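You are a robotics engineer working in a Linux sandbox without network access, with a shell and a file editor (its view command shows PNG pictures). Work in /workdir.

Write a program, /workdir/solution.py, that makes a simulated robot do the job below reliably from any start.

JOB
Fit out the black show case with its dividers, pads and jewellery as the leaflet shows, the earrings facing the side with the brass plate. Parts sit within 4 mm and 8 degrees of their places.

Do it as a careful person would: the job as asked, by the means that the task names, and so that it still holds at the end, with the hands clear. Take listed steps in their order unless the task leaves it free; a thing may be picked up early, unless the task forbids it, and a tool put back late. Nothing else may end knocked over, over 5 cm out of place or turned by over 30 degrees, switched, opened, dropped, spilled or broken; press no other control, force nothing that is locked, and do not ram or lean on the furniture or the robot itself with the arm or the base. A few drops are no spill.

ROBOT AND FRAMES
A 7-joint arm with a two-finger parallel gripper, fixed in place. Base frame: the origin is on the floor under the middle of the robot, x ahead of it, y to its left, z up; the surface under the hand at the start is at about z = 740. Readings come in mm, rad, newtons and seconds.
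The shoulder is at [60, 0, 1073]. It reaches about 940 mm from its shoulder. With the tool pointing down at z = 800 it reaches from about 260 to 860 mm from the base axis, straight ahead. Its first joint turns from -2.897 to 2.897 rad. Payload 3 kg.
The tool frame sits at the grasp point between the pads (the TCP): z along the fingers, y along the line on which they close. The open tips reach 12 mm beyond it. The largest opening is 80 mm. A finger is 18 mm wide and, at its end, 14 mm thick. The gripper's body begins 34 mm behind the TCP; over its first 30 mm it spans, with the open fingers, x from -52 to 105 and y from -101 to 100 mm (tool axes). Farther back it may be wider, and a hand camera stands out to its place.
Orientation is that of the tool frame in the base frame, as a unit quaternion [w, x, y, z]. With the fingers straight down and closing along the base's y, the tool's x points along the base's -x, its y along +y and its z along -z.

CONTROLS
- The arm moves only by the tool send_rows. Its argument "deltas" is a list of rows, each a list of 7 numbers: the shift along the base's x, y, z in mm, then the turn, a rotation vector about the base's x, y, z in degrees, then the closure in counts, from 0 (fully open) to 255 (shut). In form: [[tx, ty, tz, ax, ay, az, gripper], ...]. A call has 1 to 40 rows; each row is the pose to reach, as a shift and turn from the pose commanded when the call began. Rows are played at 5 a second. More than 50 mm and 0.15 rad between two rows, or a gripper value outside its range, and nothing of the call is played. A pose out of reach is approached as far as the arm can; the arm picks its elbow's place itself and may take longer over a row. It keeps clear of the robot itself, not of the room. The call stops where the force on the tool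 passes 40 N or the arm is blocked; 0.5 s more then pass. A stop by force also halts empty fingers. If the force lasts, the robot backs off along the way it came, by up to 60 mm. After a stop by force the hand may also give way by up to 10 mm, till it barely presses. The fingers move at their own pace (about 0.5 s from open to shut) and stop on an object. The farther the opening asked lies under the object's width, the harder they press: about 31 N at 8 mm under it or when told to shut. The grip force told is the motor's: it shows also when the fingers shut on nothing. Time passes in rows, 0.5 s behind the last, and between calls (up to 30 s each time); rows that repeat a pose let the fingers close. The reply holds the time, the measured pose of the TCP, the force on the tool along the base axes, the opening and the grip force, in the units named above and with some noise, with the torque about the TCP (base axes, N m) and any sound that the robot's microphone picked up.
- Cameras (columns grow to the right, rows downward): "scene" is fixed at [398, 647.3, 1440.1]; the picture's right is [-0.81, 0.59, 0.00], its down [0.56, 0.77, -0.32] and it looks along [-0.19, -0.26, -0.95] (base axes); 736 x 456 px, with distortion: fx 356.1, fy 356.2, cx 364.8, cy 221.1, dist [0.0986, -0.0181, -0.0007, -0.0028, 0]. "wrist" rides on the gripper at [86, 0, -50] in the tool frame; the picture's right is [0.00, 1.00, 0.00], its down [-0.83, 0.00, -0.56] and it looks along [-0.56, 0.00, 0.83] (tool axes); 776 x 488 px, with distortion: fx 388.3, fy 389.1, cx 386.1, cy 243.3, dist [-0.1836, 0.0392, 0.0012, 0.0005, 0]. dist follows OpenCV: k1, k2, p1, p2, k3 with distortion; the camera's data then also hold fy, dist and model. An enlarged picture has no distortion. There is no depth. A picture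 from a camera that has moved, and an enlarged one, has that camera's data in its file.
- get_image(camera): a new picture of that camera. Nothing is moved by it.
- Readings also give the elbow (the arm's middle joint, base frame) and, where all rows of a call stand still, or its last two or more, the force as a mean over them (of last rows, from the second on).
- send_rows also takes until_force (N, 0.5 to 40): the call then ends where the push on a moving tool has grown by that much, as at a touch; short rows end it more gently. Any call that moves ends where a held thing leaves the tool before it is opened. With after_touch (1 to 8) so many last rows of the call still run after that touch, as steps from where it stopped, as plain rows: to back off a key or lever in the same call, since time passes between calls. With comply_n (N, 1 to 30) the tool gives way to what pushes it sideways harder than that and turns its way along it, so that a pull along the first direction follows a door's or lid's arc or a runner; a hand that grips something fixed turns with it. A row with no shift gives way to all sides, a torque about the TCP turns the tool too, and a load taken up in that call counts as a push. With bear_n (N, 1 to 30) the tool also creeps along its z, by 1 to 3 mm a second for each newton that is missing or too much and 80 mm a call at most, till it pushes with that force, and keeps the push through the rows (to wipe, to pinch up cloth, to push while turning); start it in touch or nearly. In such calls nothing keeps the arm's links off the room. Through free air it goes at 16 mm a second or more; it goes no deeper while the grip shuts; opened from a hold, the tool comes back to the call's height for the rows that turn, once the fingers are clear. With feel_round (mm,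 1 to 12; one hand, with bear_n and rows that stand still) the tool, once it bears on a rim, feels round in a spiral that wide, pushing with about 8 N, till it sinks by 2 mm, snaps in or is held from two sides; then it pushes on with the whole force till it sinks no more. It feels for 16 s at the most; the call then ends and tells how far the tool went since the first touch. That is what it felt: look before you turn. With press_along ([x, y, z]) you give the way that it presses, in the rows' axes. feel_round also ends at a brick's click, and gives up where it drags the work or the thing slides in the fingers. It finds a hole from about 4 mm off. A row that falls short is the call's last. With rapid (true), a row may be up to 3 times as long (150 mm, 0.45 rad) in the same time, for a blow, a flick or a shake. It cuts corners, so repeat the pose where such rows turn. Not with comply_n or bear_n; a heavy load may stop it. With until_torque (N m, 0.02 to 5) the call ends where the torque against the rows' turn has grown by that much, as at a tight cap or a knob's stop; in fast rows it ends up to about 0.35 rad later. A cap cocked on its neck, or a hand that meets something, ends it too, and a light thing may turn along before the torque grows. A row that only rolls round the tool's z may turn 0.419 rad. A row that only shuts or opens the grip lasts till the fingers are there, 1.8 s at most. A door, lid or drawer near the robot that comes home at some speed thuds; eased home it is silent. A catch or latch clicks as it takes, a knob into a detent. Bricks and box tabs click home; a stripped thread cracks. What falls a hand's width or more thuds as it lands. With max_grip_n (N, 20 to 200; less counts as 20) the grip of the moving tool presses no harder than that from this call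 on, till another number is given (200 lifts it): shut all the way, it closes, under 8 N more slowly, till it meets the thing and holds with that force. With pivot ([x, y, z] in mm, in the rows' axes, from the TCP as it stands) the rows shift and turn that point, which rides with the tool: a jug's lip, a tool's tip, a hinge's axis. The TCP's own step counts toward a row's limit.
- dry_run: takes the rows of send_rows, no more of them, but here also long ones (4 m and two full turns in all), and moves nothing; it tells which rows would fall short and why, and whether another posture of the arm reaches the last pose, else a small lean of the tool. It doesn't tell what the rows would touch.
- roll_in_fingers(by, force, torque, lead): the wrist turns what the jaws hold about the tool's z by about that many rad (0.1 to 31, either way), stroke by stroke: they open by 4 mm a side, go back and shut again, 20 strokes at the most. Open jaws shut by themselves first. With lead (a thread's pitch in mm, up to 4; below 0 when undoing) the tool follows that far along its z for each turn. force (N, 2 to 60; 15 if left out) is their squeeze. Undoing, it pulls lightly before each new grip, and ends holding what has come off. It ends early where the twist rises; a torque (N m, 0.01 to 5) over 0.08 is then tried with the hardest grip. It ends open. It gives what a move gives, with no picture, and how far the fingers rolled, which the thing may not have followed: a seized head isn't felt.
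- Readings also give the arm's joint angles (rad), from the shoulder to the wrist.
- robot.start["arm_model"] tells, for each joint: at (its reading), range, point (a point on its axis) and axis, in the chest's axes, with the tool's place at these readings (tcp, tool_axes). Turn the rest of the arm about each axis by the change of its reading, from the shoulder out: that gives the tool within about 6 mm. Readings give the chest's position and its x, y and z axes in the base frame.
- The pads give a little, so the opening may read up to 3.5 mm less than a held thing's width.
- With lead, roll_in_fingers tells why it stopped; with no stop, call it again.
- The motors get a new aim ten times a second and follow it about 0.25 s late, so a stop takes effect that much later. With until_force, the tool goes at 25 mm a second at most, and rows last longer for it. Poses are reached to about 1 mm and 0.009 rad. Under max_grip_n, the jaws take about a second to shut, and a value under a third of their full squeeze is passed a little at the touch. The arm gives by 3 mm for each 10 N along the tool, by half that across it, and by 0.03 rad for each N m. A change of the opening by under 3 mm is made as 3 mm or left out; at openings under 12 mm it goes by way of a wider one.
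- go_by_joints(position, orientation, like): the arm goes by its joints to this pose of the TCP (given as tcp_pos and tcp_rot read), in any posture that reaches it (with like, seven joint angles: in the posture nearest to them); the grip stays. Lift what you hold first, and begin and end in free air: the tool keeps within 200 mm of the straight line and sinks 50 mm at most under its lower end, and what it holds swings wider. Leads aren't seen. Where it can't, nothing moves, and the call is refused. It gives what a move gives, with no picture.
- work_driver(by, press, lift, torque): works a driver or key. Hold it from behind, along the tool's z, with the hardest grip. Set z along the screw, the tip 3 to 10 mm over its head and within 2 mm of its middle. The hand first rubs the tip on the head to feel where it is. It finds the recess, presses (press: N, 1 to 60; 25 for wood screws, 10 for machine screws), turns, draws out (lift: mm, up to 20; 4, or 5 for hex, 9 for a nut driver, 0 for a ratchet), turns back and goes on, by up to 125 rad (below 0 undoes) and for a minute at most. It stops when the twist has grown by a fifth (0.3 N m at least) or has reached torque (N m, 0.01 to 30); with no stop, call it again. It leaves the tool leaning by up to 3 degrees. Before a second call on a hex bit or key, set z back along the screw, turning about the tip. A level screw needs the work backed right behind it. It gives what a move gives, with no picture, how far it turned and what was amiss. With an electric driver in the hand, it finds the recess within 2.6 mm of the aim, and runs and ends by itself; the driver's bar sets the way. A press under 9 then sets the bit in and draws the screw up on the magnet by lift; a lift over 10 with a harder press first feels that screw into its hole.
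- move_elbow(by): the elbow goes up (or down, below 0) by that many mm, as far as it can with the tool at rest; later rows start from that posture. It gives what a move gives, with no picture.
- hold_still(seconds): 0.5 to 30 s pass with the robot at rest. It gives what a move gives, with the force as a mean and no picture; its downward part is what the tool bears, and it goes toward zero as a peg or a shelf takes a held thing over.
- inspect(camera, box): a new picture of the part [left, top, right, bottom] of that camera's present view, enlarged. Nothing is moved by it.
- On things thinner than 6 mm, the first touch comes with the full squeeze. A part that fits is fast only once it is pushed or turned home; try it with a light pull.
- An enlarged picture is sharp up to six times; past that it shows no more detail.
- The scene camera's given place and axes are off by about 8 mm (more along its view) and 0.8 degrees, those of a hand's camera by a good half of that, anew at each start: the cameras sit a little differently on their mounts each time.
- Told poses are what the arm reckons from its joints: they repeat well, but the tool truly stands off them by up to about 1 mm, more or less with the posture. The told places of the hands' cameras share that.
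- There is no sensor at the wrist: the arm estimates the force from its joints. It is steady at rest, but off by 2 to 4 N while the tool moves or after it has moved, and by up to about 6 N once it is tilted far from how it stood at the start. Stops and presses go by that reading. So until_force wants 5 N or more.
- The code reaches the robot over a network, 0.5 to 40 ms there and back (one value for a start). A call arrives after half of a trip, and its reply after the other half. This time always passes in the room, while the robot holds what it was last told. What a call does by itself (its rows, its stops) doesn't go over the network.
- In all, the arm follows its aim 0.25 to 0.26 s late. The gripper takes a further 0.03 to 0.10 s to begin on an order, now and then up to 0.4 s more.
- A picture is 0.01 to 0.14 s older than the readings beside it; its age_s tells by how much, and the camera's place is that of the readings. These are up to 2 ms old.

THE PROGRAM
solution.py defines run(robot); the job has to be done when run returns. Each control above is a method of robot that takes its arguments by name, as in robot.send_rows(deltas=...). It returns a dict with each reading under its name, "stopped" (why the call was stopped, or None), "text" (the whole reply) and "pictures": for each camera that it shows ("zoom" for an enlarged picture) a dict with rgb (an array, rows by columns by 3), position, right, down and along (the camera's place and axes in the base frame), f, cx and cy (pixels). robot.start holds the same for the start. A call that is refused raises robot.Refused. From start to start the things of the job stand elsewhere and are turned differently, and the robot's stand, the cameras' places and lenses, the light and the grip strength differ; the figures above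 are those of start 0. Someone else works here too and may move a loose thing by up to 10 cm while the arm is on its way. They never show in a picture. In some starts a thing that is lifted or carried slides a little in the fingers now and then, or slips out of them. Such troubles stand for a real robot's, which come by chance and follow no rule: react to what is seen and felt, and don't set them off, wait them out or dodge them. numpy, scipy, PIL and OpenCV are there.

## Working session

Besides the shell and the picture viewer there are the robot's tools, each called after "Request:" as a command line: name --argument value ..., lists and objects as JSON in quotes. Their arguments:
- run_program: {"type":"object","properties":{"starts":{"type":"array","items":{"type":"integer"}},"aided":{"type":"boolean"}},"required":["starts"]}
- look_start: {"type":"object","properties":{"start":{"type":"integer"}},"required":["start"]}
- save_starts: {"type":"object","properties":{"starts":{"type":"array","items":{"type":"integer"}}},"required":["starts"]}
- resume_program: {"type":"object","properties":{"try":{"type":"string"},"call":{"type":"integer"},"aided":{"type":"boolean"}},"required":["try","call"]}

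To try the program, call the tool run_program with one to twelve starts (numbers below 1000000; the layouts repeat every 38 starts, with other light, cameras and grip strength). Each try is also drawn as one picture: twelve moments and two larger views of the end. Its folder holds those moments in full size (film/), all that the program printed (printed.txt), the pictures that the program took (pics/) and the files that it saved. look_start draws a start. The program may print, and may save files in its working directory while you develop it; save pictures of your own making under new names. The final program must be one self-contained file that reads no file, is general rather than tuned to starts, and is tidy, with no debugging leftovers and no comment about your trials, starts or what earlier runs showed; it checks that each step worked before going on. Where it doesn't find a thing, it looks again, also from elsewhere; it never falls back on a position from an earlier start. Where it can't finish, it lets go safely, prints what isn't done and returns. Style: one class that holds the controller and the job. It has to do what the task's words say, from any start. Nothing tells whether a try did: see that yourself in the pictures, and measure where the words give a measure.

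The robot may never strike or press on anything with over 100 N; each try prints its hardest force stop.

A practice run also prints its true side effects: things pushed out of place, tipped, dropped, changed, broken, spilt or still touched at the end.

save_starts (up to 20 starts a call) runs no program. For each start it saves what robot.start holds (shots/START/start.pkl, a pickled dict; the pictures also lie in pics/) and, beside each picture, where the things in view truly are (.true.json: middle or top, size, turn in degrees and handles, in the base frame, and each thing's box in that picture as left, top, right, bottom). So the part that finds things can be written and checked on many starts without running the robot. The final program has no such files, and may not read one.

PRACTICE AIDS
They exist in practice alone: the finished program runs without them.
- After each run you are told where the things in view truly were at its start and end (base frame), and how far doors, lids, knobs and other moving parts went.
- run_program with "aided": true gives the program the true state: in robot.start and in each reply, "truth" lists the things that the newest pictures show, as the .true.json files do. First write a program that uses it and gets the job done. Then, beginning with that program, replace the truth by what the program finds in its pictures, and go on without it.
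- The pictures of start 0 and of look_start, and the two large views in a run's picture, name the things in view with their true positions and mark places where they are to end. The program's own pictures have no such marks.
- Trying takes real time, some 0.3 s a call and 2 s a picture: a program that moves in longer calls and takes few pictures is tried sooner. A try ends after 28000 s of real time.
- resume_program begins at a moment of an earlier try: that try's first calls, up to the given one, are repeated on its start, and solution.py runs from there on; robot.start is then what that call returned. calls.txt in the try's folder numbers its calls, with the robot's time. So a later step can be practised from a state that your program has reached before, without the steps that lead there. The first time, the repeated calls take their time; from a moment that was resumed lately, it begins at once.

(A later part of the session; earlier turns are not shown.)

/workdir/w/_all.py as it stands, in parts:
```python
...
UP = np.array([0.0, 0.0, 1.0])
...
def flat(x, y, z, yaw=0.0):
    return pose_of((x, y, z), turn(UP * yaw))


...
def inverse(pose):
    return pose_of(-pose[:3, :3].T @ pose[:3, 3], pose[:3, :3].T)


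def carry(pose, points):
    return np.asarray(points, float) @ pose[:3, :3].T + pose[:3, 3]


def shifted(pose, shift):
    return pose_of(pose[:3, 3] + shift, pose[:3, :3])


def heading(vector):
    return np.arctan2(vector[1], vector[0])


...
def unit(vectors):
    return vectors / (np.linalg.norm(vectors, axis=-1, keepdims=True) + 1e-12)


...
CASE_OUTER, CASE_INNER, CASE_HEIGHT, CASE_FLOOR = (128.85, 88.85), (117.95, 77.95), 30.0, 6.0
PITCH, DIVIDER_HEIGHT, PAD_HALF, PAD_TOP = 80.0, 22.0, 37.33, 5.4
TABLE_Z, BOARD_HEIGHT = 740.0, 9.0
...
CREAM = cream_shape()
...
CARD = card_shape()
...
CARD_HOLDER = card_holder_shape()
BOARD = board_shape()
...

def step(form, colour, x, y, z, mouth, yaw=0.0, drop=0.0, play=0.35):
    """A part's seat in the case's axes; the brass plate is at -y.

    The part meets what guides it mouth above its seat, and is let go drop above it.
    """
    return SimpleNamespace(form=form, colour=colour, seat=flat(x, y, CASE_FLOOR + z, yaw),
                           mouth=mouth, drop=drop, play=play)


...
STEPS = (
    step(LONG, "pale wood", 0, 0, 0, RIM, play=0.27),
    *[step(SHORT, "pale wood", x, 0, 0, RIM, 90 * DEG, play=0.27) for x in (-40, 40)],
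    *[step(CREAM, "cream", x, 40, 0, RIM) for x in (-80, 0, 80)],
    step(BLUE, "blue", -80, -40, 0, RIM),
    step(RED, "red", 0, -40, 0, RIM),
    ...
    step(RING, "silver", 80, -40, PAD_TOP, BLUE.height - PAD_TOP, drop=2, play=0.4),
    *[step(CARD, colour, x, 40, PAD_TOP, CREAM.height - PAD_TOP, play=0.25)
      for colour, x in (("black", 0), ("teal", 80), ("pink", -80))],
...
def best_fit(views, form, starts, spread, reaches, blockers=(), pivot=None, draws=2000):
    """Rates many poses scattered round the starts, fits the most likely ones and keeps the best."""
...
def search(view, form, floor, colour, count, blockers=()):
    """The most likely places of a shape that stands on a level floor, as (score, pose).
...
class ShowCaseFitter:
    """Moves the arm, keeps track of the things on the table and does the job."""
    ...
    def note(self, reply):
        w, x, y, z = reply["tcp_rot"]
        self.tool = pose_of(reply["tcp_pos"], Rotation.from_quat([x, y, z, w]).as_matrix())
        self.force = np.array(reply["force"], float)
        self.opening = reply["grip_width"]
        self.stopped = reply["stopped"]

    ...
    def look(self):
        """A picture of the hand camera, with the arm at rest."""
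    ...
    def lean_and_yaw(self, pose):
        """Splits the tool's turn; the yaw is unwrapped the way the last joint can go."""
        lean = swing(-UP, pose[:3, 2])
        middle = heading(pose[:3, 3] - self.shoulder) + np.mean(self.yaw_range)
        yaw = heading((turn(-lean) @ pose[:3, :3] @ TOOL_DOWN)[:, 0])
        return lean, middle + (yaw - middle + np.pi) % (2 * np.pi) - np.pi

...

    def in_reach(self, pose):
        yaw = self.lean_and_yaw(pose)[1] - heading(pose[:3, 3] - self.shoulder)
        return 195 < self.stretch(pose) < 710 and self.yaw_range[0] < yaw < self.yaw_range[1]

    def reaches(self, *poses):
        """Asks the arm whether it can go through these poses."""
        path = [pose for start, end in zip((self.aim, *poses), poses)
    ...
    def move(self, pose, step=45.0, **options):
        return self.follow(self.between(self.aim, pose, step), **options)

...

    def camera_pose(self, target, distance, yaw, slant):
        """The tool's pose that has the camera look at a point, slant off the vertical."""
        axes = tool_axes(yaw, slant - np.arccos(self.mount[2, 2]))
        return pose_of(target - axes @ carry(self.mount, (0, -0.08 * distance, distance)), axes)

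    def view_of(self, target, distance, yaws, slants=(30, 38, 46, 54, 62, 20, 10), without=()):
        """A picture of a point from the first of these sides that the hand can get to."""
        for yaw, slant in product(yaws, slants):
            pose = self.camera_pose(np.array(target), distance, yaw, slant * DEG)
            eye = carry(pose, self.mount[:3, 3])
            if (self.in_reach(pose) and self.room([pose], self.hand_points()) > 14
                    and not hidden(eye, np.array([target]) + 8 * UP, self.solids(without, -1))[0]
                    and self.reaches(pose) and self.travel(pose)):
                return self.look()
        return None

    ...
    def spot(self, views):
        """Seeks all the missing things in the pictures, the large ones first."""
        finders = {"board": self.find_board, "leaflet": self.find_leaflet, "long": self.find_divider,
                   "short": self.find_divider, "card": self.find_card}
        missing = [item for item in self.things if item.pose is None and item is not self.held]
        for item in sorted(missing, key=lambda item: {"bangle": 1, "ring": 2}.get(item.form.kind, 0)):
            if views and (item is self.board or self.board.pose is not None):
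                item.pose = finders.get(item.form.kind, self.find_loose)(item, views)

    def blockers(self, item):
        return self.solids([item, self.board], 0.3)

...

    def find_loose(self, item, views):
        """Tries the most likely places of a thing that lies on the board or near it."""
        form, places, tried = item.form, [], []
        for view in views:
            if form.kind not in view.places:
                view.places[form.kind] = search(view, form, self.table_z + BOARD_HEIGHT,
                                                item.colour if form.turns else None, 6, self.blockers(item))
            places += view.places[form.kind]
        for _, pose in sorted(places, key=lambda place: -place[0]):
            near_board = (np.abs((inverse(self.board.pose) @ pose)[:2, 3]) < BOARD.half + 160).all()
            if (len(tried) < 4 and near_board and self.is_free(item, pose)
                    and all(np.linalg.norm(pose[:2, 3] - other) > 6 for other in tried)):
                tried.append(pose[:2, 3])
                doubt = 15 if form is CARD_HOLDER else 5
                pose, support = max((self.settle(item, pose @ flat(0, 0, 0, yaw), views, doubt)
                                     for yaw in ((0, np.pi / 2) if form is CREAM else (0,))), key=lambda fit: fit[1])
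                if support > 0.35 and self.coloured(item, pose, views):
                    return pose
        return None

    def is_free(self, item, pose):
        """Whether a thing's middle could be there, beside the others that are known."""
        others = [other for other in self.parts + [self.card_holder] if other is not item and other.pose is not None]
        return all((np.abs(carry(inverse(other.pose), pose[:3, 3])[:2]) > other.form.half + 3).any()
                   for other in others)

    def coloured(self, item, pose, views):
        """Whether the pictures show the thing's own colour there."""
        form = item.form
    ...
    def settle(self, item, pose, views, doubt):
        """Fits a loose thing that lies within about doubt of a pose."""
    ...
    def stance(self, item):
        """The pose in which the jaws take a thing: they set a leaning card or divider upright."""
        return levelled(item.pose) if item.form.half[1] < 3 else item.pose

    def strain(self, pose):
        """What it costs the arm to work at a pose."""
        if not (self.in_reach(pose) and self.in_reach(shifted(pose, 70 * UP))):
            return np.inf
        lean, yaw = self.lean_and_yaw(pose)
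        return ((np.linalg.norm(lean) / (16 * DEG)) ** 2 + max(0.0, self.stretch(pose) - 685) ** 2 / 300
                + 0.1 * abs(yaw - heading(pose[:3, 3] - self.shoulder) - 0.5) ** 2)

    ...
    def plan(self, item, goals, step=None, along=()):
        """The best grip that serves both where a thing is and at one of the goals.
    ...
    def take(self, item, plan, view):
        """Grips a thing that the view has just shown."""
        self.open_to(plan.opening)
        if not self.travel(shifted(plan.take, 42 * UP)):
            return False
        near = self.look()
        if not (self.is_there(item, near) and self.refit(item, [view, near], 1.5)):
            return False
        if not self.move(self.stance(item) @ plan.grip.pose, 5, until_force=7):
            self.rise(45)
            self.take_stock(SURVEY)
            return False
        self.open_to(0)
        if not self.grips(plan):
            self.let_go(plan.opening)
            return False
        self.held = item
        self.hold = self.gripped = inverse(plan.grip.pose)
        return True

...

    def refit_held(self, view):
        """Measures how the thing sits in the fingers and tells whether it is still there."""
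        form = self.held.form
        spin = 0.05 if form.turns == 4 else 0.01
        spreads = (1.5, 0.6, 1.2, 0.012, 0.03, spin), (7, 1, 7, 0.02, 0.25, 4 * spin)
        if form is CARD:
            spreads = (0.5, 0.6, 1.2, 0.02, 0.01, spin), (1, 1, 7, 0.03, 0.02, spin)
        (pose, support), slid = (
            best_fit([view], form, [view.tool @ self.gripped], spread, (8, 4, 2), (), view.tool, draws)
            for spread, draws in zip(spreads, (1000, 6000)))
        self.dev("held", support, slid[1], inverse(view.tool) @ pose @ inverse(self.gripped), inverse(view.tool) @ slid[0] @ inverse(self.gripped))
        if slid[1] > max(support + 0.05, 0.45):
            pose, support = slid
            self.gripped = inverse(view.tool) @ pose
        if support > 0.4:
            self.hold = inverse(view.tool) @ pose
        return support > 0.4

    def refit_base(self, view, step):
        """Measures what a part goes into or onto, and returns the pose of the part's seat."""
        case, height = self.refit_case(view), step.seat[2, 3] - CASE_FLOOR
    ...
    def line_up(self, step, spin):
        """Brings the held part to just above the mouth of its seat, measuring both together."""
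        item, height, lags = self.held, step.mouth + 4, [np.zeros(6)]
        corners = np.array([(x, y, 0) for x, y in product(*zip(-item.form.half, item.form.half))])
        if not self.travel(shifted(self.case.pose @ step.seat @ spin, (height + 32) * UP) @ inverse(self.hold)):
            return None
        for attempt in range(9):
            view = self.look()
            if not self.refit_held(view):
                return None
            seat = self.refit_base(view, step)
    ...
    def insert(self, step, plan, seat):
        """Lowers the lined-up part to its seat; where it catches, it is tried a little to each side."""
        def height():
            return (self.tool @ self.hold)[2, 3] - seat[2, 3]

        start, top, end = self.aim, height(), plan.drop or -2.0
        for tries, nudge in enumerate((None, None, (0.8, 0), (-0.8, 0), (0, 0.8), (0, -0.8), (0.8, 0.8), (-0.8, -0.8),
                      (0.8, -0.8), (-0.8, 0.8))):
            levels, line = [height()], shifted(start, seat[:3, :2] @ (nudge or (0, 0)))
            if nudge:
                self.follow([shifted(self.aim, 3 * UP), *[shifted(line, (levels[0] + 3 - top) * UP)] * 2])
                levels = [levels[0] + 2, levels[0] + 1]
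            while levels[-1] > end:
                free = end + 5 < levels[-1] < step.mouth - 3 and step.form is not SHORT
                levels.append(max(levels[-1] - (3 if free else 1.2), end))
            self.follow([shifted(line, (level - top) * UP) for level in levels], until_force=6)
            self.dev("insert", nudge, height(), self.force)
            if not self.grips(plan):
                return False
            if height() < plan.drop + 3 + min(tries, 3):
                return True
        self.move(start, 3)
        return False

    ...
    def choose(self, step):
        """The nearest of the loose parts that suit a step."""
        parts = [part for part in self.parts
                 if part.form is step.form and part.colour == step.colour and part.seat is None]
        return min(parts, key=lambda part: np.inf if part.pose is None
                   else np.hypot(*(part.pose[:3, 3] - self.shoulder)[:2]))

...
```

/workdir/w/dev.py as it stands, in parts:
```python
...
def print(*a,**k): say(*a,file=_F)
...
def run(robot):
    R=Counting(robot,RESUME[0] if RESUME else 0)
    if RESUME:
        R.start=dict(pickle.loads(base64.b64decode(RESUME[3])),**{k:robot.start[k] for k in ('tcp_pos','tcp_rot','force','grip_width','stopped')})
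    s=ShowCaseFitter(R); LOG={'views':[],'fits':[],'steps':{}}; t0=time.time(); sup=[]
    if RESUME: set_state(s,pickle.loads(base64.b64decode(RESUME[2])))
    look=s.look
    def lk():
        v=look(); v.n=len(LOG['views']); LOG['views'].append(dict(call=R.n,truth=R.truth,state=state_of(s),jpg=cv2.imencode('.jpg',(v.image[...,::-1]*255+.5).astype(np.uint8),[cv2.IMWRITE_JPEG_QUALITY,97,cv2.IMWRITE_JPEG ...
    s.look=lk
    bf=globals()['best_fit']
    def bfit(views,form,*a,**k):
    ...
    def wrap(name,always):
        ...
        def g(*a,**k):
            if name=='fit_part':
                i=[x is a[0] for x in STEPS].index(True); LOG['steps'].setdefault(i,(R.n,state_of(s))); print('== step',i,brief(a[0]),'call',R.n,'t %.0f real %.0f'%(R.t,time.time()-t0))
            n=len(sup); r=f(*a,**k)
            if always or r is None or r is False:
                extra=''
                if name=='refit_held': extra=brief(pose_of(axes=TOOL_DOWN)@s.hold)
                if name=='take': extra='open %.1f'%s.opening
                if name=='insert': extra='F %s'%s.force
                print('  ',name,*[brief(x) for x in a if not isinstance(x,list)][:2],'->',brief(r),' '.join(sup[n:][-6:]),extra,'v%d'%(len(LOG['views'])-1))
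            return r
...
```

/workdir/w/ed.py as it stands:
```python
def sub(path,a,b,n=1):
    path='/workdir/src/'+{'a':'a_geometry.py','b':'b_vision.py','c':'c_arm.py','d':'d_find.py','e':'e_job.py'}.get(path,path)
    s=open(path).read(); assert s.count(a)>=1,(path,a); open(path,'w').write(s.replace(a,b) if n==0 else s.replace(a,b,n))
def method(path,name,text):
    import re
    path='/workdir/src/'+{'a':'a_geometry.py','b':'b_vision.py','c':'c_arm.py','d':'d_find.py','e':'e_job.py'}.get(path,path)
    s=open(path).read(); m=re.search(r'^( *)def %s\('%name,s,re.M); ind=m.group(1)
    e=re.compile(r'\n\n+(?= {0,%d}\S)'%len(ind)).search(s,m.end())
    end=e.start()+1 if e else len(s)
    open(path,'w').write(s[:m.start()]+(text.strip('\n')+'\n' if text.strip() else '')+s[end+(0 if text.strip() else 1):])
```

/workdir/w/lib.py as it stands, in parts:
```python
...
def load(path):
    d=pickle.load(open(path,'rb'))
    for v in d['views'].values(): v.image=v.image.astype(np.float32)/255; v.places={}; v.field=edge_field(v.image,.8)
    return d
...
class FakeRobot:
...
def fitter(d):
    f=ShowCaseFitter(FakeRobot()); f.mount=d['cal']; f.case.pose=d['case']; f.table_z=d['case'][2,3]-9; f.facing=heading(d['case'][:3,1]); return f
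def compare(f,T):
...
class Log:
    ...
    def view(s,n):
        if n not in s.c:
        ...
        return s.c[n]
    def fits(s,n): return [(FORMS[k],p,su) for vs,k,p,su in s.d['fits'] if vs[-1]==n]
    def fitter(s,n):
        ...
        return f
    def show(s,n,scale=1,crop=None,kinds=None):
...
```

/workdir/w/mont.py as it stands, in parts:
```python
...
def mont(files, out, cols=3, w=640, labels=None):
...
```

```bash
cd /workdir; export OMP_NUM_THREADS=1; cat > /tmp/t.py <<'EOF'
import sys; sys.path.insert(0,'/workdir/w')
from lib import *
L=Log('016_start125')
for n in (82,83):
    print([t for t in L.d['views'][n]['truth'] if 'ring' in t['name'] and 'card' not in t['name']])
f=L.fitter(83); it=f.choose(STEPS[10]); print(it.pose, L.view(83).tool, f.aim, f.table_z, carry(inverse(f.board.pose),it.pose[:3,3]))
print(L.fits(83)[-1][1])
mont([L.show(82,1),L.show(83,1)],'/workdir/w/m.png',2,776,[1,2])
EOF
python /tmp/t.py; sed -n 385,391p runs/016_start125/calls.txt | cut -c1-300
```

```text
[{'name': 'gold band ring', 'centre': [476.0, 116.0, 750.0], 'size': [23.0, 21.0, 9.0], 'yaw': -139.0, 'tilt': 32, 'foot_top_z': [738.0, 762.0]}, {'name': 'silver band ring', 'centre': [702.0, -533.0, 753.0], 'size': [23.0, 21.0, 9.0], 'yaw': -6.0, 'tilt': 0, 'foot_top_z': [749.0, 758.0]}]
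[{'name': 'gold band ring', 'centre': [476.0, 116.0, 750.0], 'size': [23.0, 21.0, 9.0], 'yaw': -139.0, 'tilt': 32, 'foot_top_z': [738.0, 762.0]}, {'name': 'silver band ring', 'centre': [702.0, -533.0, 753.0], 'size': [23.0, 21.0, 9.0], 'yaw': -6.0, 'tilt': 0, 'foot_top_z': [749.0, 758.0]}]
[[ -0.01  -0.86  -0.5  479.77]
 [  1.    -0.03   0.02 115.03]
 [ -0.03  -0.5    0.86 745.11]
 [  0.     0.     0.     1.  ]] [[  0.9   -0.21   0.38 473.1 ]
 [ -0.24  -0.97   0.01 115.7 ]
 [  0.37  -0.1   -0.92 801.  ]
 [  0.     0.     0.     1.  ]] [[  0.9   -0.21   0.38 473.19]
 [ -0.23  -0.97   0.01 115.03]
 [  0.37  -0.1   -0.92 800.57]
 [  0.     0.     0.     1.  ]] 738.5240899425081 [-273.1  -174.72    6.53]
[[ -0.05  -0.81  -0.58 479.78]
 [  1.    -0.01  -0.08 115.83]
 [  0.07  -0.59   0.81 746.94]
 [  0.     0.     0.     1.  ]]
385 484.4 s send_rows
386 490.2 s send_rows
387 491.2 s hold_still
388 491.2 s get_image
389 494.5 s send_rows
390 496.0 s send_rows
391 496.0 s dry_run
```

View /workdir/w/m.png

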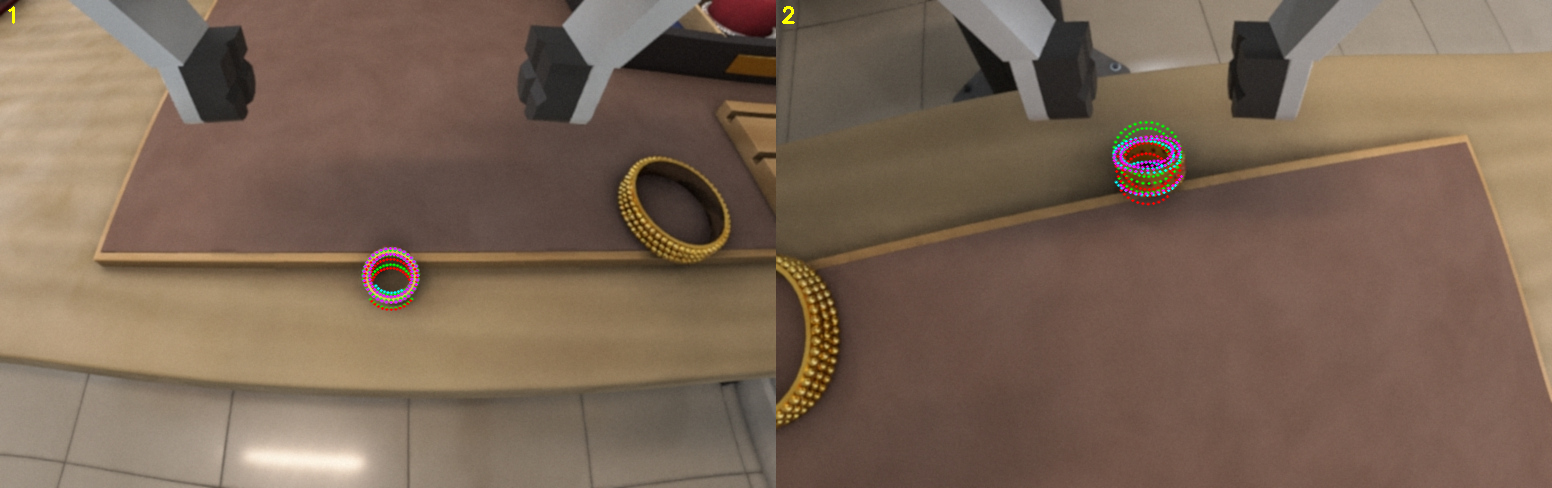

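```bash
cd /workdir; export OMP_NUM_THREADS=1; cat > /tmp/t.py <<'EOF'
import sys; sys.path.insert(0,'/workdir/w')
from lib import *
s=pickle.load(open('/workdir/shots/0/start.pkl','rb')); m=s['arm_model']
for k,v in m.items(): print(k,np.array(v).round(3).tolist() if not isinstance(v,str) else v)
print([k for k in s])
f=ShowCaseFitter(FakeRobot())
def j6(pose):
    arm = pose[:3, 3] - 207 * pose[:3, 2] - f.shoulder
    along = arm @ pose[:3, 2]; perp=np.linalg.norm(arm - along * pose[:3, 2])-88
    D=np.hypot(perp,along); return np.arctan2(perp,along)-np.arccos((392.8**2+D*D-326.6**2)/(2*392.8*D))-0.2115, D
print(j6(f.tool))
L=Log('016_start125'); p=L.view(83).tool; print(j6(p), j6(shifted(p,-42*UP)))
EOF
python /tmp/t.py; grep -n "dry\|elbow" runs/016_start115/dev.txt | head; tail -30 runs/016_start115/dev.txt | cut -c1-200
```

```text
at [1.074, -0.413, 0.019, 2.66, 0.01, 0.896, 1.086]
range [[-2.862, 2.862], [-1.728, 1.728], [-2.862, 2.862], [0.105, 3.037], [-2.862, 2.862], [-0.576, 3.124], [-3.648, 2.077]]
point [[60.0, 0.0, 0.0], [60.0, 0.0, 0.0], [-0.4, -111.5, 289.4], [34.1, -44.4, 322.5], [197.2, 266.7, 146.8], [197.2, 266.7, 146.8], [238.2, 344.5, 39.7]]
axis [[0.0, 0.0, 1.0], [-0.879, 0.476, 0.0], [-0.191, -0.353, 0.916], [-0.888, 0.461, -0.008], [0.364, 0.69, -0.625], [-0.885, 0.466, 0.0], [-0.0, -0.0, -1.0]]
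109:elbow: [382.1, -9.0, 1020.0]
      held 0.838 0.838 P(0.1 0.1 0.3 y-0.12 t0.2) P(0.0 0.1 0.4 y-0.13 t0.2)
      pad 0.958 [-0.83 -0.63  0.35]
      miss [0.25 0.58 0.26 0.24 0.84 0.46]
      held 0.834 0.832 P(0.1 0.2 0.2 y0.14 t0.8) P(0.1 0.2 0.2 y0.12 t0.8)
      pad 0.948 [-0.82 -0.58  0.23]
      miss [-0.76 -0.4  -0.64 -0.77 -0.29 -0.83]
      held 0.842 0.829 P(0.1 -0.0 0.2 y0.26 t0.3) P(0.0 0.1 0.4 y-0.02 t0.3)
      pad 0.944 [-0.89 -0.68  0.46]
      miss [0.24 0.56 0.11 0.23 0.77 0.14]
      held 0.774 0.772 P(0.1 0.2 0.2 y0.22 t0.9) P(0.1 0.2 0.3 y0.18 t0.9)
      pad 0.944 [-1.01 -0.65  0.44]
      miss [ 0.39 -0.06 -0.14  0.4  -0.38 -0.03]
      held 0.827 0.816 P(0.1 -0.1 0.2 y0.34 t0.3) P(0.0 0.1 0.3 y-0.12 t0.3)
      pad 0.946 [-1.03 -0.75  0.55]
      miss [ 0.48  0.59 -0.02  0.47  0.78 -0.  ]
      held 0.803 0.809 P(0.1 0.2 0.2 y0.16 t0.8) P(0.1 0.2 0.2 y0.14 t0.9)
      pad 0.941 [-0.94 -0.74  0.19]
      miss [-0.21 -0.24 -0.35 -0.19 -0.65 -0.63]
      held 0.858 0.859 P(0.1 0.1 0.3 y-0.15 t0.2) P(-0.1 0.1 0.4 y-0.16 t0.3)
      pad 0.944 [-0.94 -0.71  0.46]
      miss [0.2  0.83 0.12 0.2  0.68 0.22]
      held 0.808 0.806 P(0.1 0.1 0.2 y-0.23 t0.3) P(0.0 0.1 0.3 y-0.24 t0.4)
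      pad 0.944 [-0.74 -0.45  0.2 ]
      miss [-0.09  0.34 -0.45 -0.09  0.29 -0.39]
   line_up card/pink P(0.0 0.0 0.0 y-0.00 t0.0) -> P(539.8 398.5 760.0 y-45.19 t0.0) card:0.86 card:0.86 case:0.76 card:0.81 card:0.81 case:0.81  v86
   ! call 547 stopped in row 13: touch F [-0.4, 0.1, 1.4] open 1.4 at [538.6, 400.0, 830.0] 
      insert None 1.62 [-0.4  0.1  1.4]
      seat [-0.89 -1.76  2.53] 1.02 0.714
   check_seat pink card card/pink -> True case:0.80 card:0.71  v87
end t 517 real 958Traceback (most recent call last):
  File "/tmp/t.py", line 4, in <module>
    for k,v in m.items(): print(k,np.array(v).round(3).tolist() if not isinstance(v,str) else v)
                                  ~~~~~~~~~~~~~~~~~^^^
numpy._core._exceptions._UFuncOutputCastingError: Cannot cast ufunc 'multiply' output from dtype('float64') to dtype('bool') with casting rule 'same_kind'
```

```bash
cd /workdir; export OMP_NUM_THREADS=1; sed -i 's/^for k,v in m.items.*$/print([k for k in m])/' /tmp/t.py; python /tmp/t.py; sed -n 60,135p runs/016_start115/dev.txt | cut -c1-260 | grep -v "held\|miss"
```

```text
['at', 'range', 'point', 'axis', 'slides', 'tcp', 'tool_axes']
['stopped', 'text', 't', 'tcp_pos', 'tcp_rot', 'force', 'torque', 'grip_width', 'gripper_force', 'joint angles', 'elbow', 'chest position', 'chest axes', 'pictures', 'arm_model']
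(np.float64(0.8954206912457972), np.float64(333.98148032906244))
(np.float64(-0.35913756662122376), np.float64(293.1910423683056)) (np.float64(-0.46864718647810655), np.float64(311.66863722003365))
   examine cream -> view31 crea:0.83  v31
   plan cream cream/cream -> plan(c0.3 lean 0/0 yaw 64/135 open 32)   v31
   take cream plan(c0.3 lean 0/0 yaw 64/135 open 32) -> True crea:0.78 open 19.4 v32
   line_up cream/cream P(0.0 0.0 0.0 y-0.00 t0.0) -> P(540.1 398.4 754.5 y-45.13 t0.2) crea:0.75 crea:0.75 case:0.90 crea:0.75 crea:0.75 case:0.89  v35
      insert None 0.427 [ 0.7 -1.2  5.9]
      seat [-0.28 -0.6  -0.04] 0.6 0.923
   check_seat cream cream/cream -> True case:0.81 crea:0.92  v36
== step 4 cream/cream call 159 t 226 real 460
   examine cream -> view37 crea:0.90  v37
   plan cream cream/cream -> plan(c0.3 lean 0/0 yaw 100/135 open 32)   v37
   take cream plan(c0.3 lean 0/0 yaw 100/135 open 32) -> True crea:0.84 open 19.4 v38
   line_up cream/cream P(0.0 0.0 0.0 y0.00 t0.0) -> P(597.2 341.0 754.3 y-45.19 t0.5) crea:0.73 crea:0.73 case:0.92 crea:0.77 crea:0.77 case:0.93  v41
   ! call 180 stopped in row 18: touch F [-0.2, 0.6, 2.6] open 19.4 at [596.7, 342.4, 774.2] 
      insert None 0.315 [-0.2  0.6  2.6]
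      seat [0.39 0.4  0.72] 0.246 0.84
   check_seat cream cream/cream -> True case:0.85 crea:0.84  v42
== step 5 cream/cream call 186 t 259 real 523
   examine cream -> view43 crea:0.88  v43
   plan cream cream/cream -> None   v43
   plan cream -> None   v43
   bring_nearer cream view43 -> False   v43
   examine cream -> view44 crea:0.88  v44
   plan cream cream/cream -> None   v44
   fit_part cream/cream -> False crea:0.88 crea:0.88  v44
== step 6 blue/blue call 250 t 267 real 550
   examine blue -> view45 blue:0.95  v45
   plan blue blue/blue -> None   v45
   plan blue -> None   v45
   bring_nearer blue view45 -> False   v45
   ! call 299 None F [0.2, 1.0, 1.1] open 32.3 at [209.6, 473.8, 865.2] t: 281.6
tcp_pos: [209.6, 473.8, 865.2]
tcp_rot: [0.212, -0.385, 0.894, 0.089]
force: [0.2, 1.0, 1.1]
torque: [-0.16, -0.12, 0.45]
grip_width: 32.3
gripper_force: 0.0
joint angles: [2.855, -1.724, -1.63, 2.55, -2.168, 1.604, 1.419]
elbow: [382.1, -9.0, 1020.0]
out of reach, approached as far as the 
   travel P(206.9 475.1 864.5 y-135.49 t152.5) -> False   v45
   examine blue -> view46 blue:0.95  v46
   plan blue blue/blue -> None   v46
   fit_part blue/blue -> False blue:0.95 blue:0.95  v46
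== step 7 red/red call 325 t 285 real 593
   examine red -> view47 red:0.73  v47
   plan red red/red -> plan(c3.3 lean 0/0 yaw 54/90 open 60)   v47
   take red plan(c3.3 lean 0/0 yaw 54/90 open 60) -> True red:0.68 open 46.9 v48
   line_up red/red P(0.0 0.0 0.0 y-90.00 t0.0) -> P(539.4 285.2 754.7 y-45.33 t0.0) red:0.62 red:0.62 case:0.76 red:0.70 red:0.70 case:0.81  v50
   ! call 344 stopped in row 18: touch F [1.9, 0.4, 2.0] open 46.9 at [539.5, 285.8, 787.1] 
      insert None 0.134 [1.9 0.4 2. ]
      seat [ 0.21 -0.55  1.29] 0.14 0.671
   check_seat red red/red -> True case:0.79 red:0.67  v51
== step 8 blue/blue call 350 t 326 real 654
   examine blue -> view52 blue:0.94  v52
   plan blue blue/blue -> None   v52
   plan blue -> None   v52
   bring_nearer blue view52 -> False   v52
   examine blue -> view53 blue:0.94  v53
   plan blue blue/blue -> None   v53
   fit_part blue/blue -> False blue:0.94 blue:0.94  v53
```

```bash
cd /workdir; cat > /tmp/e2.py <<'EOF'
import sys; sys.path.insert(0,'/workdir/w')
from ed import *
# cards
sub('a','''    *[step(CARD, colour, x, 40, PAD_TOP, CREAM.height - PAD_TOP, play=0.25)''','''    *[step(CARD, colour, x, 40, 7, CREAM.height - 7, play=0.25)''')
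method('e','refit_held','''
    def refit_held(self, view):
        """Measures how the thing sits in the fingers and tells whether it is still there."""
        form = self.held.form
        spin = 0.05 if form.turns == 4 else 0.01
        spreads = [(1.5, 0.6, 1.2, 0.012, 0.03, spin), (7, 1, 7, 0.02, 0.25, 4 * spin)]
        if form is CARD:
            # Seen edge-on, a card shows only where it hangs to the side.
            spreads = [(0.01, 0.6, 0.01, 0.02, 1e-4, spin)]
        fits = [best_fit([view], form, [view.tool @ self.gripped], spread, (8, 4, 2), (), view.tool, draws)
                for spread, draws in zip(spreads, (1000, 6000))]
        (pose, support), slid = fits[0], fits[-1]
        self.dev("held", support, slid[1], inverse(view.tool) @ pose @ inverse(self.gripped), inverse(view.tool) @ slid[0] @ inverse(self.gripped))
        if slid[1] > max(support + 0.05, 0.45):
            pose, support = slid
            self.gripped = inverse(view.tool) @ pose
        if support > 0.4:
            self.hold = inverse(view.tool) @ pose
        return support > 0.4
''')
sub('a','''def step(form, colour, x, y, z, mouth, yaw=0.0, drop=0.0, play=0.35):
    """A part's seat in the case's axes; the brass plate is at -y.

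    The part meets what guides it mouth above its seat, and is let go drop above it.
    """
    return SimpleNamespace(form=form, colour=colour, seat=flat(x, y, CASE_FLOOR + z, yaw),
                           mouth=mouth, drop=drop, play=play)''','''def step(form, colour, x, y, z, mouth, yaw=0.0, drop=0.0, play=0.35, sag=0.0):
    """A part's seat in the case's axes; the brass plate is at -y.

    The part meets what guides it mouth above its seat, and is let go drop above it. In the
    fingers it may hang lower by sag without that showing.
    """
    return SimpleNamespace(form=form, colour=colour, seat=flat(x, y, CASE_FLOOR + z, yaw),
                           mouth=mouth, drop=drop, play=play, sag=sag)''')
sub('a','CREAM.height - 7, play=0.25)','CREAM.height - 7, play=0.25, sag=5)')
sub('e','self.held, step.mouth + 4, [np.zeros(6)]','self.held, step.mouth + step.sag + 4, [np.zeros(6)]')
sub('e','free = end + 5 < levels[-1] < step.mouth - 3','free = end + step.sag + 5 < levels[-1] < step.mouth - 3')
sub('e','if height() < plan.drop + 3 + min(tries, 3):','if height() < plan.drop + step.sag + 3 + min(tries, 3):')
sub('e','''        if not self.move(self.stance(item) @ plan.grip.pose, 5, until_force=7):
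''','''        goal = self.stance(item) @ plan.grip.pose
        if not self.move(goal, 5, until_force=7) and np.linalg.norm((self.tool - goal)[:3, 3]) > 2:
''')
# reach and posture
method('c','stretch','''
    def arm_shape(self, pose):
        """The distance from the shoulder to the wrist, and the angle of the sixth joint."""
        arm = pose[:3, 3] - 207 * pose[:3, 2] - self.shoulder
        along = arm @ pose[:3, 2]
        across = np.linalg.norm(arm - along * pose[:3, 2]) - 88
        stretch = np.hypot(across, along)
        forearm = np.arccos(np.clip((392.8 ** 2 + stretch ** 2 - 326.6 ** 2) / (2 * 392.8 * stretch), -1, 1))
        return stretch, np.arctan2(across, along) - forearm - 0.2115
''')
method('c','in_reach','''
    def in_reach(self, pose):
        yaw = self.lean_and_yaw(pose)[1] - heading(pose[:3, 3] - self.shoulder)
        stretch, bend = self.arm_shape(pose)
        return 195 < stretch < 710 and bend > -0.45 and self.yaw_range[0] < yaw < self.yaw_range[1]
''')
sub('e','self.stretch(pose) - 685','self.arm_shape(pose)[0] - 685')
sub('c','''        self.opening = reply["grip_width"]
''','''        self.opening, self.elbow = reply["grip_width"], np.array(reply["elbow"])
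''')
sub('c','''    def camera_pose(self''','''    def lift_elbow(self):
        """Brings the elbow back up when it has wandered to a side."""
        aside = unit(np.cross(UP, self.tool[:3, 3] - 207 * self.tool[:3, 2] - self.shoulder))
        if abs(aside @ (self.elbow - self.shoulder)) > 70:
            self.dev("elbow", aside @ (self.elbow - self.shoulder))
            self.note(self.robot.move_elbow(by=300))
            self.dev("elbow", aside @ (self.elbow - self.shoulder), self.tool, self.aim)

    def camera_pose(self''')
sub('c','''                return self.look()
        return None''','''                self.lift_elbow()
                return self.look()
        return None''')
method('d','find_loose','''
    def find_loose(self, item, views):
        """Tries the most likely places of a thing that lies on the board or near it."""
        form, places, tried, best = item.form, [], [], (None, 0.35)
        for view in views:
            if form.kind not in view.places:
                view.places[form.kind] = search(view, form, self.table_z + BOARD_HEIGHT,
                                                item.colour if form.turns else None, 6, self.blockers(item))
            places += view.places[form.kind]
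        for _, pose in sorted(places, key=lambda place: -place[0]):
            near_board = (np.abs((inverse(self.board.pose) @ pose)[:2, 3]) < BOARD.half + 160).all()
            if (len(tried) < 4 and best[1] < 0.65 and near_board and self.is_free(item, pose)
                    and all(np.linalg.norm(pose[:2, 3] - other) > 6 for other in tried)):
                tried.append(pose[:2, 3])
                doubt = 15 if form is CARD_HOLDER else 5
                pose, support = max((self.settle(item, pose @ flat(0, 0, 0, yaw), views, doubt)
                                     for yaw in ((0, np.pi / 2) if form is CREAM else (0,))), key=lambda fit: fit[1])
                self.dev("loose", item.name, pose, support)
                if support > best[1] and self.coloured(item, pose, views):
                    best = pose, support
        return best[0]
''')
EOF
python /tmp/e2.py; sed -i "s/for k in ('tcp_pos','tcp_rot','force','grip_width','stopped')/for k in ('tcp_pos','tcp_rot','force','grip_width','stopped','elbow')/" w/dev.py
cat > w/t24.py <<'EOF'
import sys; sys.path.insert(0,'/workdir/w')
from lib import *
for run in sys.argv[1:]:
    L=Log(run)
    vs=[v for v,k,p,su in L.d['fits'] if k=='board'][0]
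    f=L.fitter(vs[-1]+1); views=[L.view(n) for n in vs]
    for v in views: v.camera=v.tool@f.mount
    for it in f.things[1:]: it.pose=None
    f.dev=lambda *a: print('  ',a[1],carry(inverse(f.board.pose),a[2][:3,3]).round(),'%.2f'%a[3]) if 'holder' in a[1] else None
    f.spot(views); T=[t for n in vs for t in L.d['views'][n]['truth']]
    print(run,compare(f,T))
EOF
export OMP_NUM_THREADS=1; (python w/t24.py 016_start114 016_start139 016_start115 016_start117 016_start118 016_start120 > /tmp/a.txt &  python w/t24.py 016_start124 016_start125 016_start127 016_start131 016_start134 016_start146 > /tmp/b.txt; wait); cat /tmp/a.txt /tmp/b.txt
```

```text
   wood divider holder [  -0. -110.    9.] 0.94
   wood card holder [  7. 155.  24.] 0.55
   wood card holder [-94. 156.  16.] 0.28
   wood card holder [ 42. 155.  16.] 0.42
   wood card holder [280. 115.  10.] 0.76
016_start114  [pale wood short [1.3 1.4 0.4] y0.0 t5/0] [gold ring [1.3 1.8 1.4] y0.0 t0/0] [black card [1.6 1.1 1.8] y-0.1 t4/5] [teal card [0.5 1.8 1. ] y-0.4 t3/5] [pink card [0.9 1.9 1.3] y-0.5 t3/5]
   wood divider holder [  -0. -110.    9.] 0.92
   wood card holder [-235.  172.    9.] 0.32
   wood card holder [ 43. 196.   4.] 0.51
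   wood card holder [280. 115.   9.] 0.75
016_start139  [pale wood short [0.7 1.5 0.1] y0.4 t6/0] [cream [-1.   0.7  1.4] y0.1 t0/0] [black card [1.3 2.4 0.1] y0.3 t6/5] [teal card [ 0.3  2.3 -0.4] y0.2 t4/5] [pink card [0.8 1.5 0.5] y-0.2 t5/5]
   wood divider holder [  -0. -110.    9.] 0.89
   wood card holder [280. 115.  10.] 0.73
016_start115  [pale wood short [0.6 1.  0.2] y-0.1 t6/0] MISSING:black card [pink card [0.7 2.5 0.6] y-0.8 t8/6]
   wood divider holder [  -0. -110.    9.] 0.92
   wood card holder [280. 115.   9.] 0.81
016_start117  [blue [-0.6  1.2 -1.6] y0.2 t0/0] [blue [-1.7  0.  -1.8] y-0.1 t0/0] [silver bangle [ 1.7  0.2 -1.3] y0.0 t0/0] [teal card [ 1.   2.4 -1.9] y-0.9 t5/6] [pink card [ 1.   1.7 -0.7] y-0.6 t6/6]
   wood divider holder [   0. -110.    9.] 0.91
   wood card holder [280. 115.   9.] 0.74
016_start118  [pale wood long [2.1 2.  1.1] y0.1 t11/0] [pale wood short [1.4 0.5 0.6] y0.1 t5/0] [cream [-0.5 -0.5  1.7] y0.2 t0/0] [silver bangle [-1.  -1.3  0.3] y-0.0 t6/13] [silver ring [183.1 166.9  -7.8] y-0.0 t0/0] [black card [ 1.8  1.2 -0.5] y-0.1 t4/5] [pink card [1.8 1.6 1.8] y-0.2 t9/5]
   wood divider holder [  -0. -110.   10.] 0.89
   wood card holder [279. 115.  10.] 0.74
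016_start120  [pale wood short [0.6 0.6 0.7] y-0.1 t6/0] [cream [-0.9 -0.9  1.6] y0.2 t0/0] [cream [-1.1 -0.8  1.5] y-0.1 t0/0] [cream [-1.3 -1.   1.8] y-0.3 t0/0] [silver bangle [1.9 0.3 0.2] y-0.0 t0/0] [silver ring [-107.1  480.9   -8.3] y-0.0 t0/0]
   wood divider holder [  -0. -110.    9.] 0.92
   wood card holder [280. 115.   9.] 0.81
016_start124 
   wood divider holder [   0. -110.    9.] 0.85
   wood card holder [281. 115.   9.] 0.71
016_start125  [pale wood long [ 0.9 -0.4 -1.6] y0.1 t0/0] [pale wood short [ 0.8 -0.6 -1.8] y0.1 t1/0] [pale wood short [ 1.8 -1.1 -1.6] y0.2 t4/0] [cream [ 2.  -1.4 -0.4] y-0.1 t0/0] [blue [ 0.1 -1.5 -1.2] y0.1 t0/0] [blue [ 1.9 -0.7 -1. ] y0.3 t0/0] [silver bangle [ 0.6 -3.6 -1. ] y0.0 t0/0] [gold bangle [ 1.6 -0.5 -1.2] y0.0 t0/0] [silver ring [ 0.2 -2.3 -0.3] y0.0 t0/0] [black card [ 1.9 -2.5 -0.8] y-0.5 t6/5] [teal card [ 1.5 -2.4 -2. ] y0.2 t4/5] [pink card [ 1.8 -2.1 -0.6] y-1.4 t7/5]
   wood divider holder [   0. -110.    8.] 0.92
   wood card holder [281. 115.   9.] 0.81
016_start127  [pale wood long [ 0.8  1.1 -1.6] y-0.2 t1/0] [pale wood short [ 0.   0.7 -1.9] y-0.2 t0/0] [pale wood short [ 0.5  2.1 -1.9] y-0.1 t5/0] [blue [ 0.   0.7 -1.7] y0.0 t0/0] [blue [ 0.   1.6 -1.1] y0.5 t0/0] [silver bangle [ 0.9  1.1 -1.2] y-0.0 t0/0] [silver ring [ 0.1  0.8 -2. ] y-0.0 t34/33] [black card [ 1.7  1.5 -1.5] y-0.2 t5/5] [teal card [ 1.6  2.1 -2.1] y-0.7 t5/5] [pink card [ 3.   1.6 -1.3] y-0.8 t5/5]
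   wood divider holder [  -0. -110.    9.] 0.95
   wood card holder [280. 115.   9.] 0.88
016_start131  [cream [ 1.6 -0.9  0. ] y0.4 t0/0] [blue [ 1.6  0.1 -0.9] y0.2 t0/0] [silver bangle [ 0.5 -1.7  0.1] y0.0 t0/0] [silver ring [ 1.2 -1.6  0.8] y-0.0 t0/0] [black card [ 2.3 -1.   0.6] y0.1 t5/5] [teal card [ 2.6 -0.8 -0. ] y-0.2 t4/5] [pink card [ 1.8 -0.5  0.3] y-0.3 t4/5]
   wood divider holder [  -0. -110.   10.] 0.92
   wood card holder [279. 115.  10.] 0.74
016_start134  [pale wood short [0.7 0.3 0.6] y0.3 t5/0] [cream [-0.4 -0.8  1.6] y0.4 t0/0] [gold bangle [ 1.3 -1.2  0.2] y-0.0 t0/0]
   wood divider holder [  -0. -110.    9.] 0.91
   wood card holder [280. 115.   9.] 0.81
016_start146  [cream [ 1.3 -0.6  1.5] y-0.3 t0/0] [teal card [ 1.9  0.1 -0.7] y-1.4 t3/6] [pink card [1.9 0.8 0.6] y-1.0 t5/6]
```

```bash
cd /workdir; export OMP_NUM_THREADS=1; sed "s/if 'holder' in a\[1\]/if 'ring' in a[1]/; s/print(run,compare(f,T))/print([(t['name'],carry(inverse(f.board.pose),t['centre']).round()) for t in T if 'band' in t['name']]); mont([draw(v,[(RING,p.pose) for p in f.parts if p.form is RING and p.pose is not None],1) for v in views],'\/workdir\/w\/m%s.png'%run[-3:],2,776,vs)/" w/t24.py > /tmp/t.py; python /tmp/t.py 016_start118 016_start120; grep -A12 "step 12" runs/016_start118/dev.txt | cut -c1-160 | head -8;  grep -A12 "step 12" runs/016_start120/dev.txt | cut -c1-160 | head -8
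```

```text
   gold ring [166.   2.  10.] 0.62
   gold ring [-378.   36.    9.] 0.69
   silver ring [166.   2.  10.] 0.62
   silver ring [-280.  166.    8.] 0.61
   silver ring [177. 248.   0.] 0.64
   silver ring [123. -14.   9.] 0.50
[('gold band ring', array([-377.,   35.,   13.])), ('silver band ring', array([166.,   1.,  13.])), ('gold band ring', array([-377.,   35.,   13.])), ('silver band ring', array([166.,   1.,  13.])), ('gold band ring', array([-377.,   35.,   13.])), ('silver band ring', array([166.,   1.,  13.]))]
   gold ring [-149. -131.    9.] 0.68
   silver ring [294. -10.   9.] 0.65
   silver ring [-131.  238.   -0.] 0.72
[('gold band ring', array([-148., -130.,   14.])), ('silver band ring', array([294., -10.,  14.])), ('gold band ring', array([-148., -130.,   14.])), ('silver band ring', array([294., -10.,  14.])), ('gold band ring', array([-148., -130.,   14.])), ('silver band ring', array([294., -10.,  14.]))]
== step 12 ring/silver call 365 t 507 real 936
   examine silver ring -> view79 ring:0.91  v79
   plan silver ring ring/silver -> plan(c4.1 lean 0/0 yaw 135/75 open 34 drop2)   v79
   take silver ring plan(c4.1 lean 0/0 yaw 135/75 open 34 drop2) -> True ring:0.88 open 21.4 v80
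      held 0.883 0.887 P(0.7 0.2 -1.1 y-0.00 t0.2) P(0.9 0.2 -1.2 y-0.00 t0.2)
      pad 0.783 [ 0.11 -0.25  0.01]
      miss [  0.79  -0.1  -32.89   0.79  -0.1  -32.8 ]
      held 0.845 0.858 P(0.5 0.2 -1.0 y-0.00 t0.1) P(1.0 0.2 -1.2 y-0.00 t0.4)
== step 12 ring/silver call 460 t 595 real 1056
   examine silver ring -> view99 ring:0.87  v99
   plan silver ring ring/silver -> plan(c0.3 lean 0/0 yaw 43/43 open 34 drop2)   v99
   take silver ring plan(c0.3 lean 0/0 yaw 43/43 open 34 drop2) -> True ring:0.86 open 21.2 v100
      held 0.829 0.828 P(-0.2 -0.2 -0.5 y0.00 t0.5) P(-0.1 -0.2 -0.6 y-0.00 t0.6)
      pad 0.663 [-0.29  0.42  0.04]
      miss [ -0.53  -0.4  -31.73  -0.52  -0.41 -31.9 ]
      held 0.822 0.822 P(-0.5 -0.2 -0.3 y-0.00 t0.4) P(-0.5 -0.2 -0.3 y0.00 t0.4)
```

View /workdir/w/m118.png

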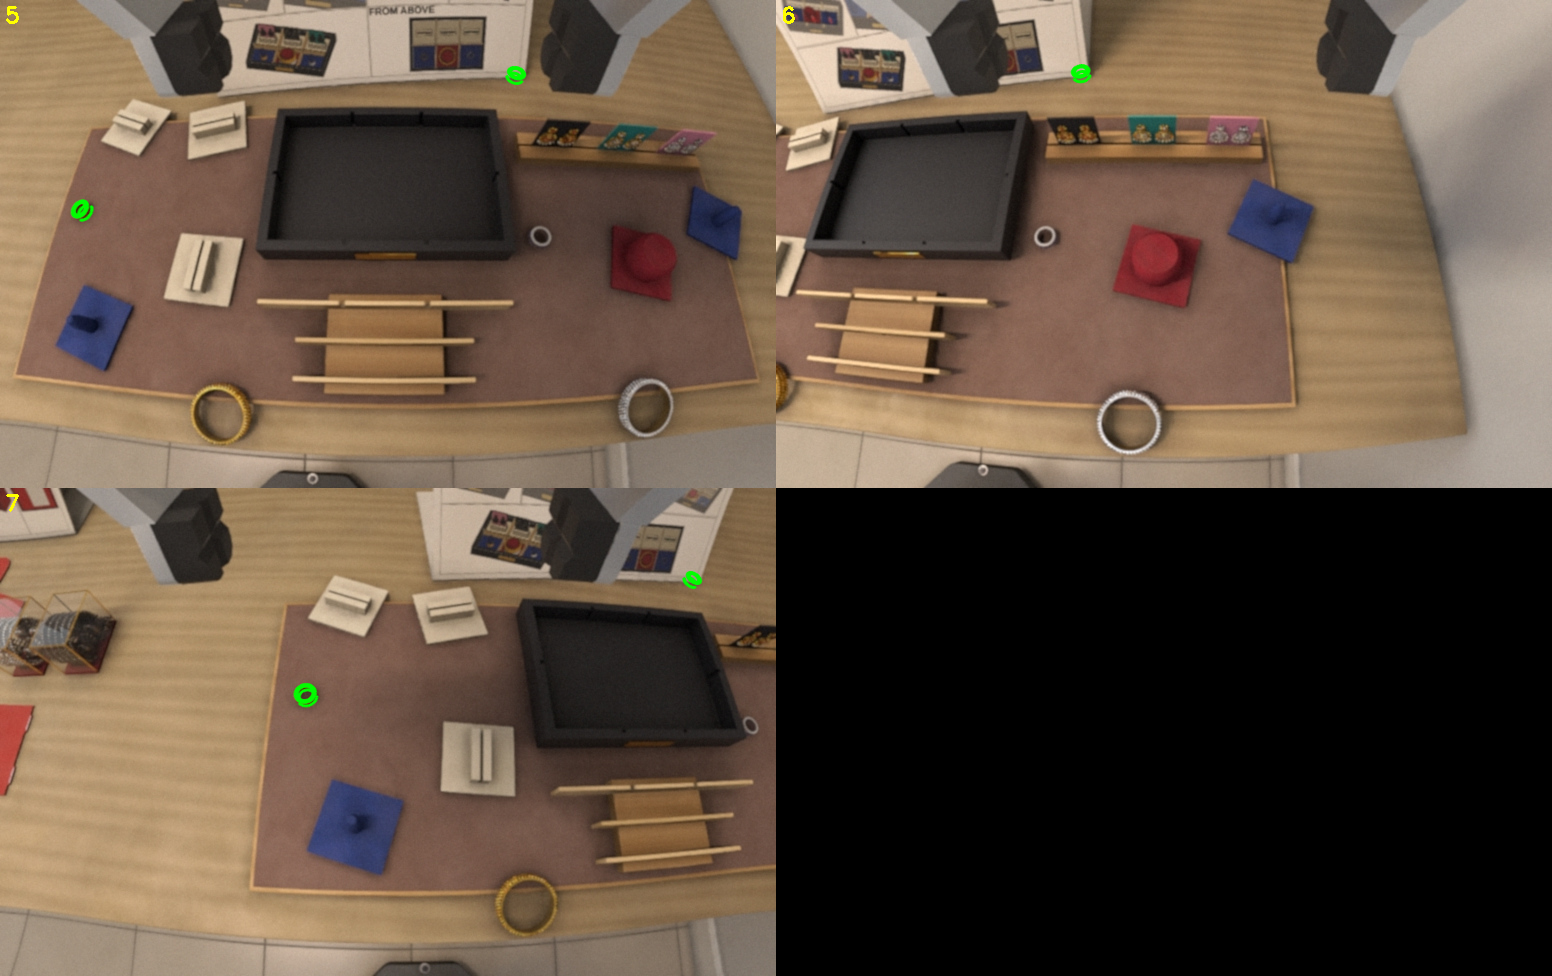

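```bash
cd /workdir; cat > /tmp/e3.py <<'EOF'
import sys; sys.path.insert(0,'/workdir/w')
from ed import *
method('d','is_free','''
    def is_free(self, item, pose):
        """Whether a thing's middle could be there, beside the others that are known."""
        others = [other for other in (self.case, self.leaflet, self.card_holder, *self.parts)
                  if other is not item and other.pose is not None]
        return all((np.abs(carry(inverse(other.pose), pose[:3, 3])[:2]) > other.form.half + 3).any()
                   for other in others)
''')
sub('d','''        for _, pose in sorted(places, key=lambda place: -place[0]):''','''        for score, pose in sorted(places, key=lambda place: -place[0]):''')
sub('d','''                self.dev("loose", item.name, pose, support)
                if support > best[1] and self.coloured(item, pose, views):
                    best = pose, support
        return best[0]''','''                self.dev("loose", item.name, pose, support, score)
                if support > 0.35 and self.coloured(item, pose, views):
                    found.append((score + support, support, pose))
        return max(found, key=lambda fit: fit[0])[2] if found else None''')
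sub('d','form, places, tried, best = item.form, [], [], (None, 0.35)','form, places, tried, found = item.form, [], [], []')
sub('d','''len(tried) < 4 and best[1] < 0.65 and near_board and self.is_free(item, pose)
''','''len(tried) < 4 and all(fit[1] < 0.6 for fit in found) and near_board and self.is_free(item, pose)
''')
EOF
python /tmp/e3.py; export OMP_NUM_THREADS=1; sed -i "s/'%.2f'%a\[3\]) if 'holder' in a\[1\]/'%.2f %.2f'%a[3:5]) if 'holder' in a[1] or 'ring' in a[1]/" w/t24.py; (python w/t24.py 016_start114 016_start139 016_start118 > /tmp/a.txt &  python w/t24.py 016_start120 016_start125 016_start127 > /tmp/b.txt; wait); cat /tmp/a.txt /tmp/b.txt | cut -c1-100
```

```text
   wood divider holder [  -0. -110.    9.] 0.94 1.39
   wood card holder [  7. 155.  24.] 0.55 1.27
   wood card holder [-94. 156.  16.] 0.28 1.13
   wood card holder [ 42. 155.  16.] 0.42 1.11
   wood card holder [280. 115.  10.] 0.76 1.11
   gold ring [  15. -184.    0.] 0.84 0.94
   gold ring [  15. -184.    0.] 0.84 0.93
   gold ring [  15. -184.    0.] 0.84 0.85
   gold ring [-388.  125.    9.] 0.76 0.83
   silver ring [  15. -184.    0.] 0.84 0.94
016_start114  [pale wood short [1.3 1.4 0.4] y0.0 t5/0] [gold ring [1.3 1.8 1.4] y0.0 t0/0] [black c
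   wood divider holder [  -0. -110.    9.] 0.92 1.34
   wood card holder [-235.  172.    9.] 0.32 1.39
   wood card holder [ 43. 196.   4.] 0.51 1.29
   wood card holder [280. 115.   9.] 0.75 1.24
   gold ring [ 166. -164.   10.] 0.73 0.90
   gold ring [-376.  -39.    9.] 0.76 0.85
   silver ring [ 166. -164.   10.] 0.73 0.90
016_start139  [pale wood short [0.7 1.5 0.1] y0.4 t6/0] [cream [-1.   0.7  1.4] y0.1 t0/0] [black ca
   wood divider holder [   0. -110.    9.] 0.91 1.46
   wood card holder [280. 115.   9.] 0.74 1.16
   gold ring [166.   2.  10.] 0.62 0.86
   gold ring [-378.   36.    9.] 0.69 0.83
   silver ring [166.   2.  10.] 0.62 0.86
016_start118  [pale wood long [2.1 2.  1.1] y0.1 t11/0] [pale wood short [1.4 0.5 0.6] y0.1 t5/0] [c
   wood divider holder [  -0. -110.   10.] 0.89 1.38
   wood card holder [279. 115.  10.] 0.74 1.26
   gold ring [-149. -131.    9.] 0.68 0.95
   silver ring [294. -10.   9.] 0.65 0.84
016_start120  [pale wood short [0.6 0.6 0.7] y-0.1 t6/0] [cream [-0.9 -0.9  1.6] y0.2 t0/0] [cream [
   wood divider holder [   0. -110.    9.] 0.85 1.44
   wood card holder [281. 115.   9.] 0.71 1.25
   gold ring [381.  35.  10.] 0.63 0.80
   gold ring [-274. -175.    6.] 0.68 0.79
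   silver ring [381.  35.  10.] 0.63 0.80
016_start125  [pale wood long [ 0.9 -0.4 -1.6] y0.1 t0/0] [pale wood short [ 0.8 -0.6 -1.8] y0.1 t1/
   wood divider holder [   0. -110.    8.] 0.92 1.43
   wood card holder [281. 115.   9.] 0.81 1.19
   gold ring [-322. -108.    9.] 0.92 0.91
   silver ring [-108. -174.    5.] 0.88 0.68
016_start127  [pale wood long [ 0.8  1.1 -1.6] y-0.2 t1/0] [pale wood short [ 0.   0.7 -1.9] y-0.2 t
```

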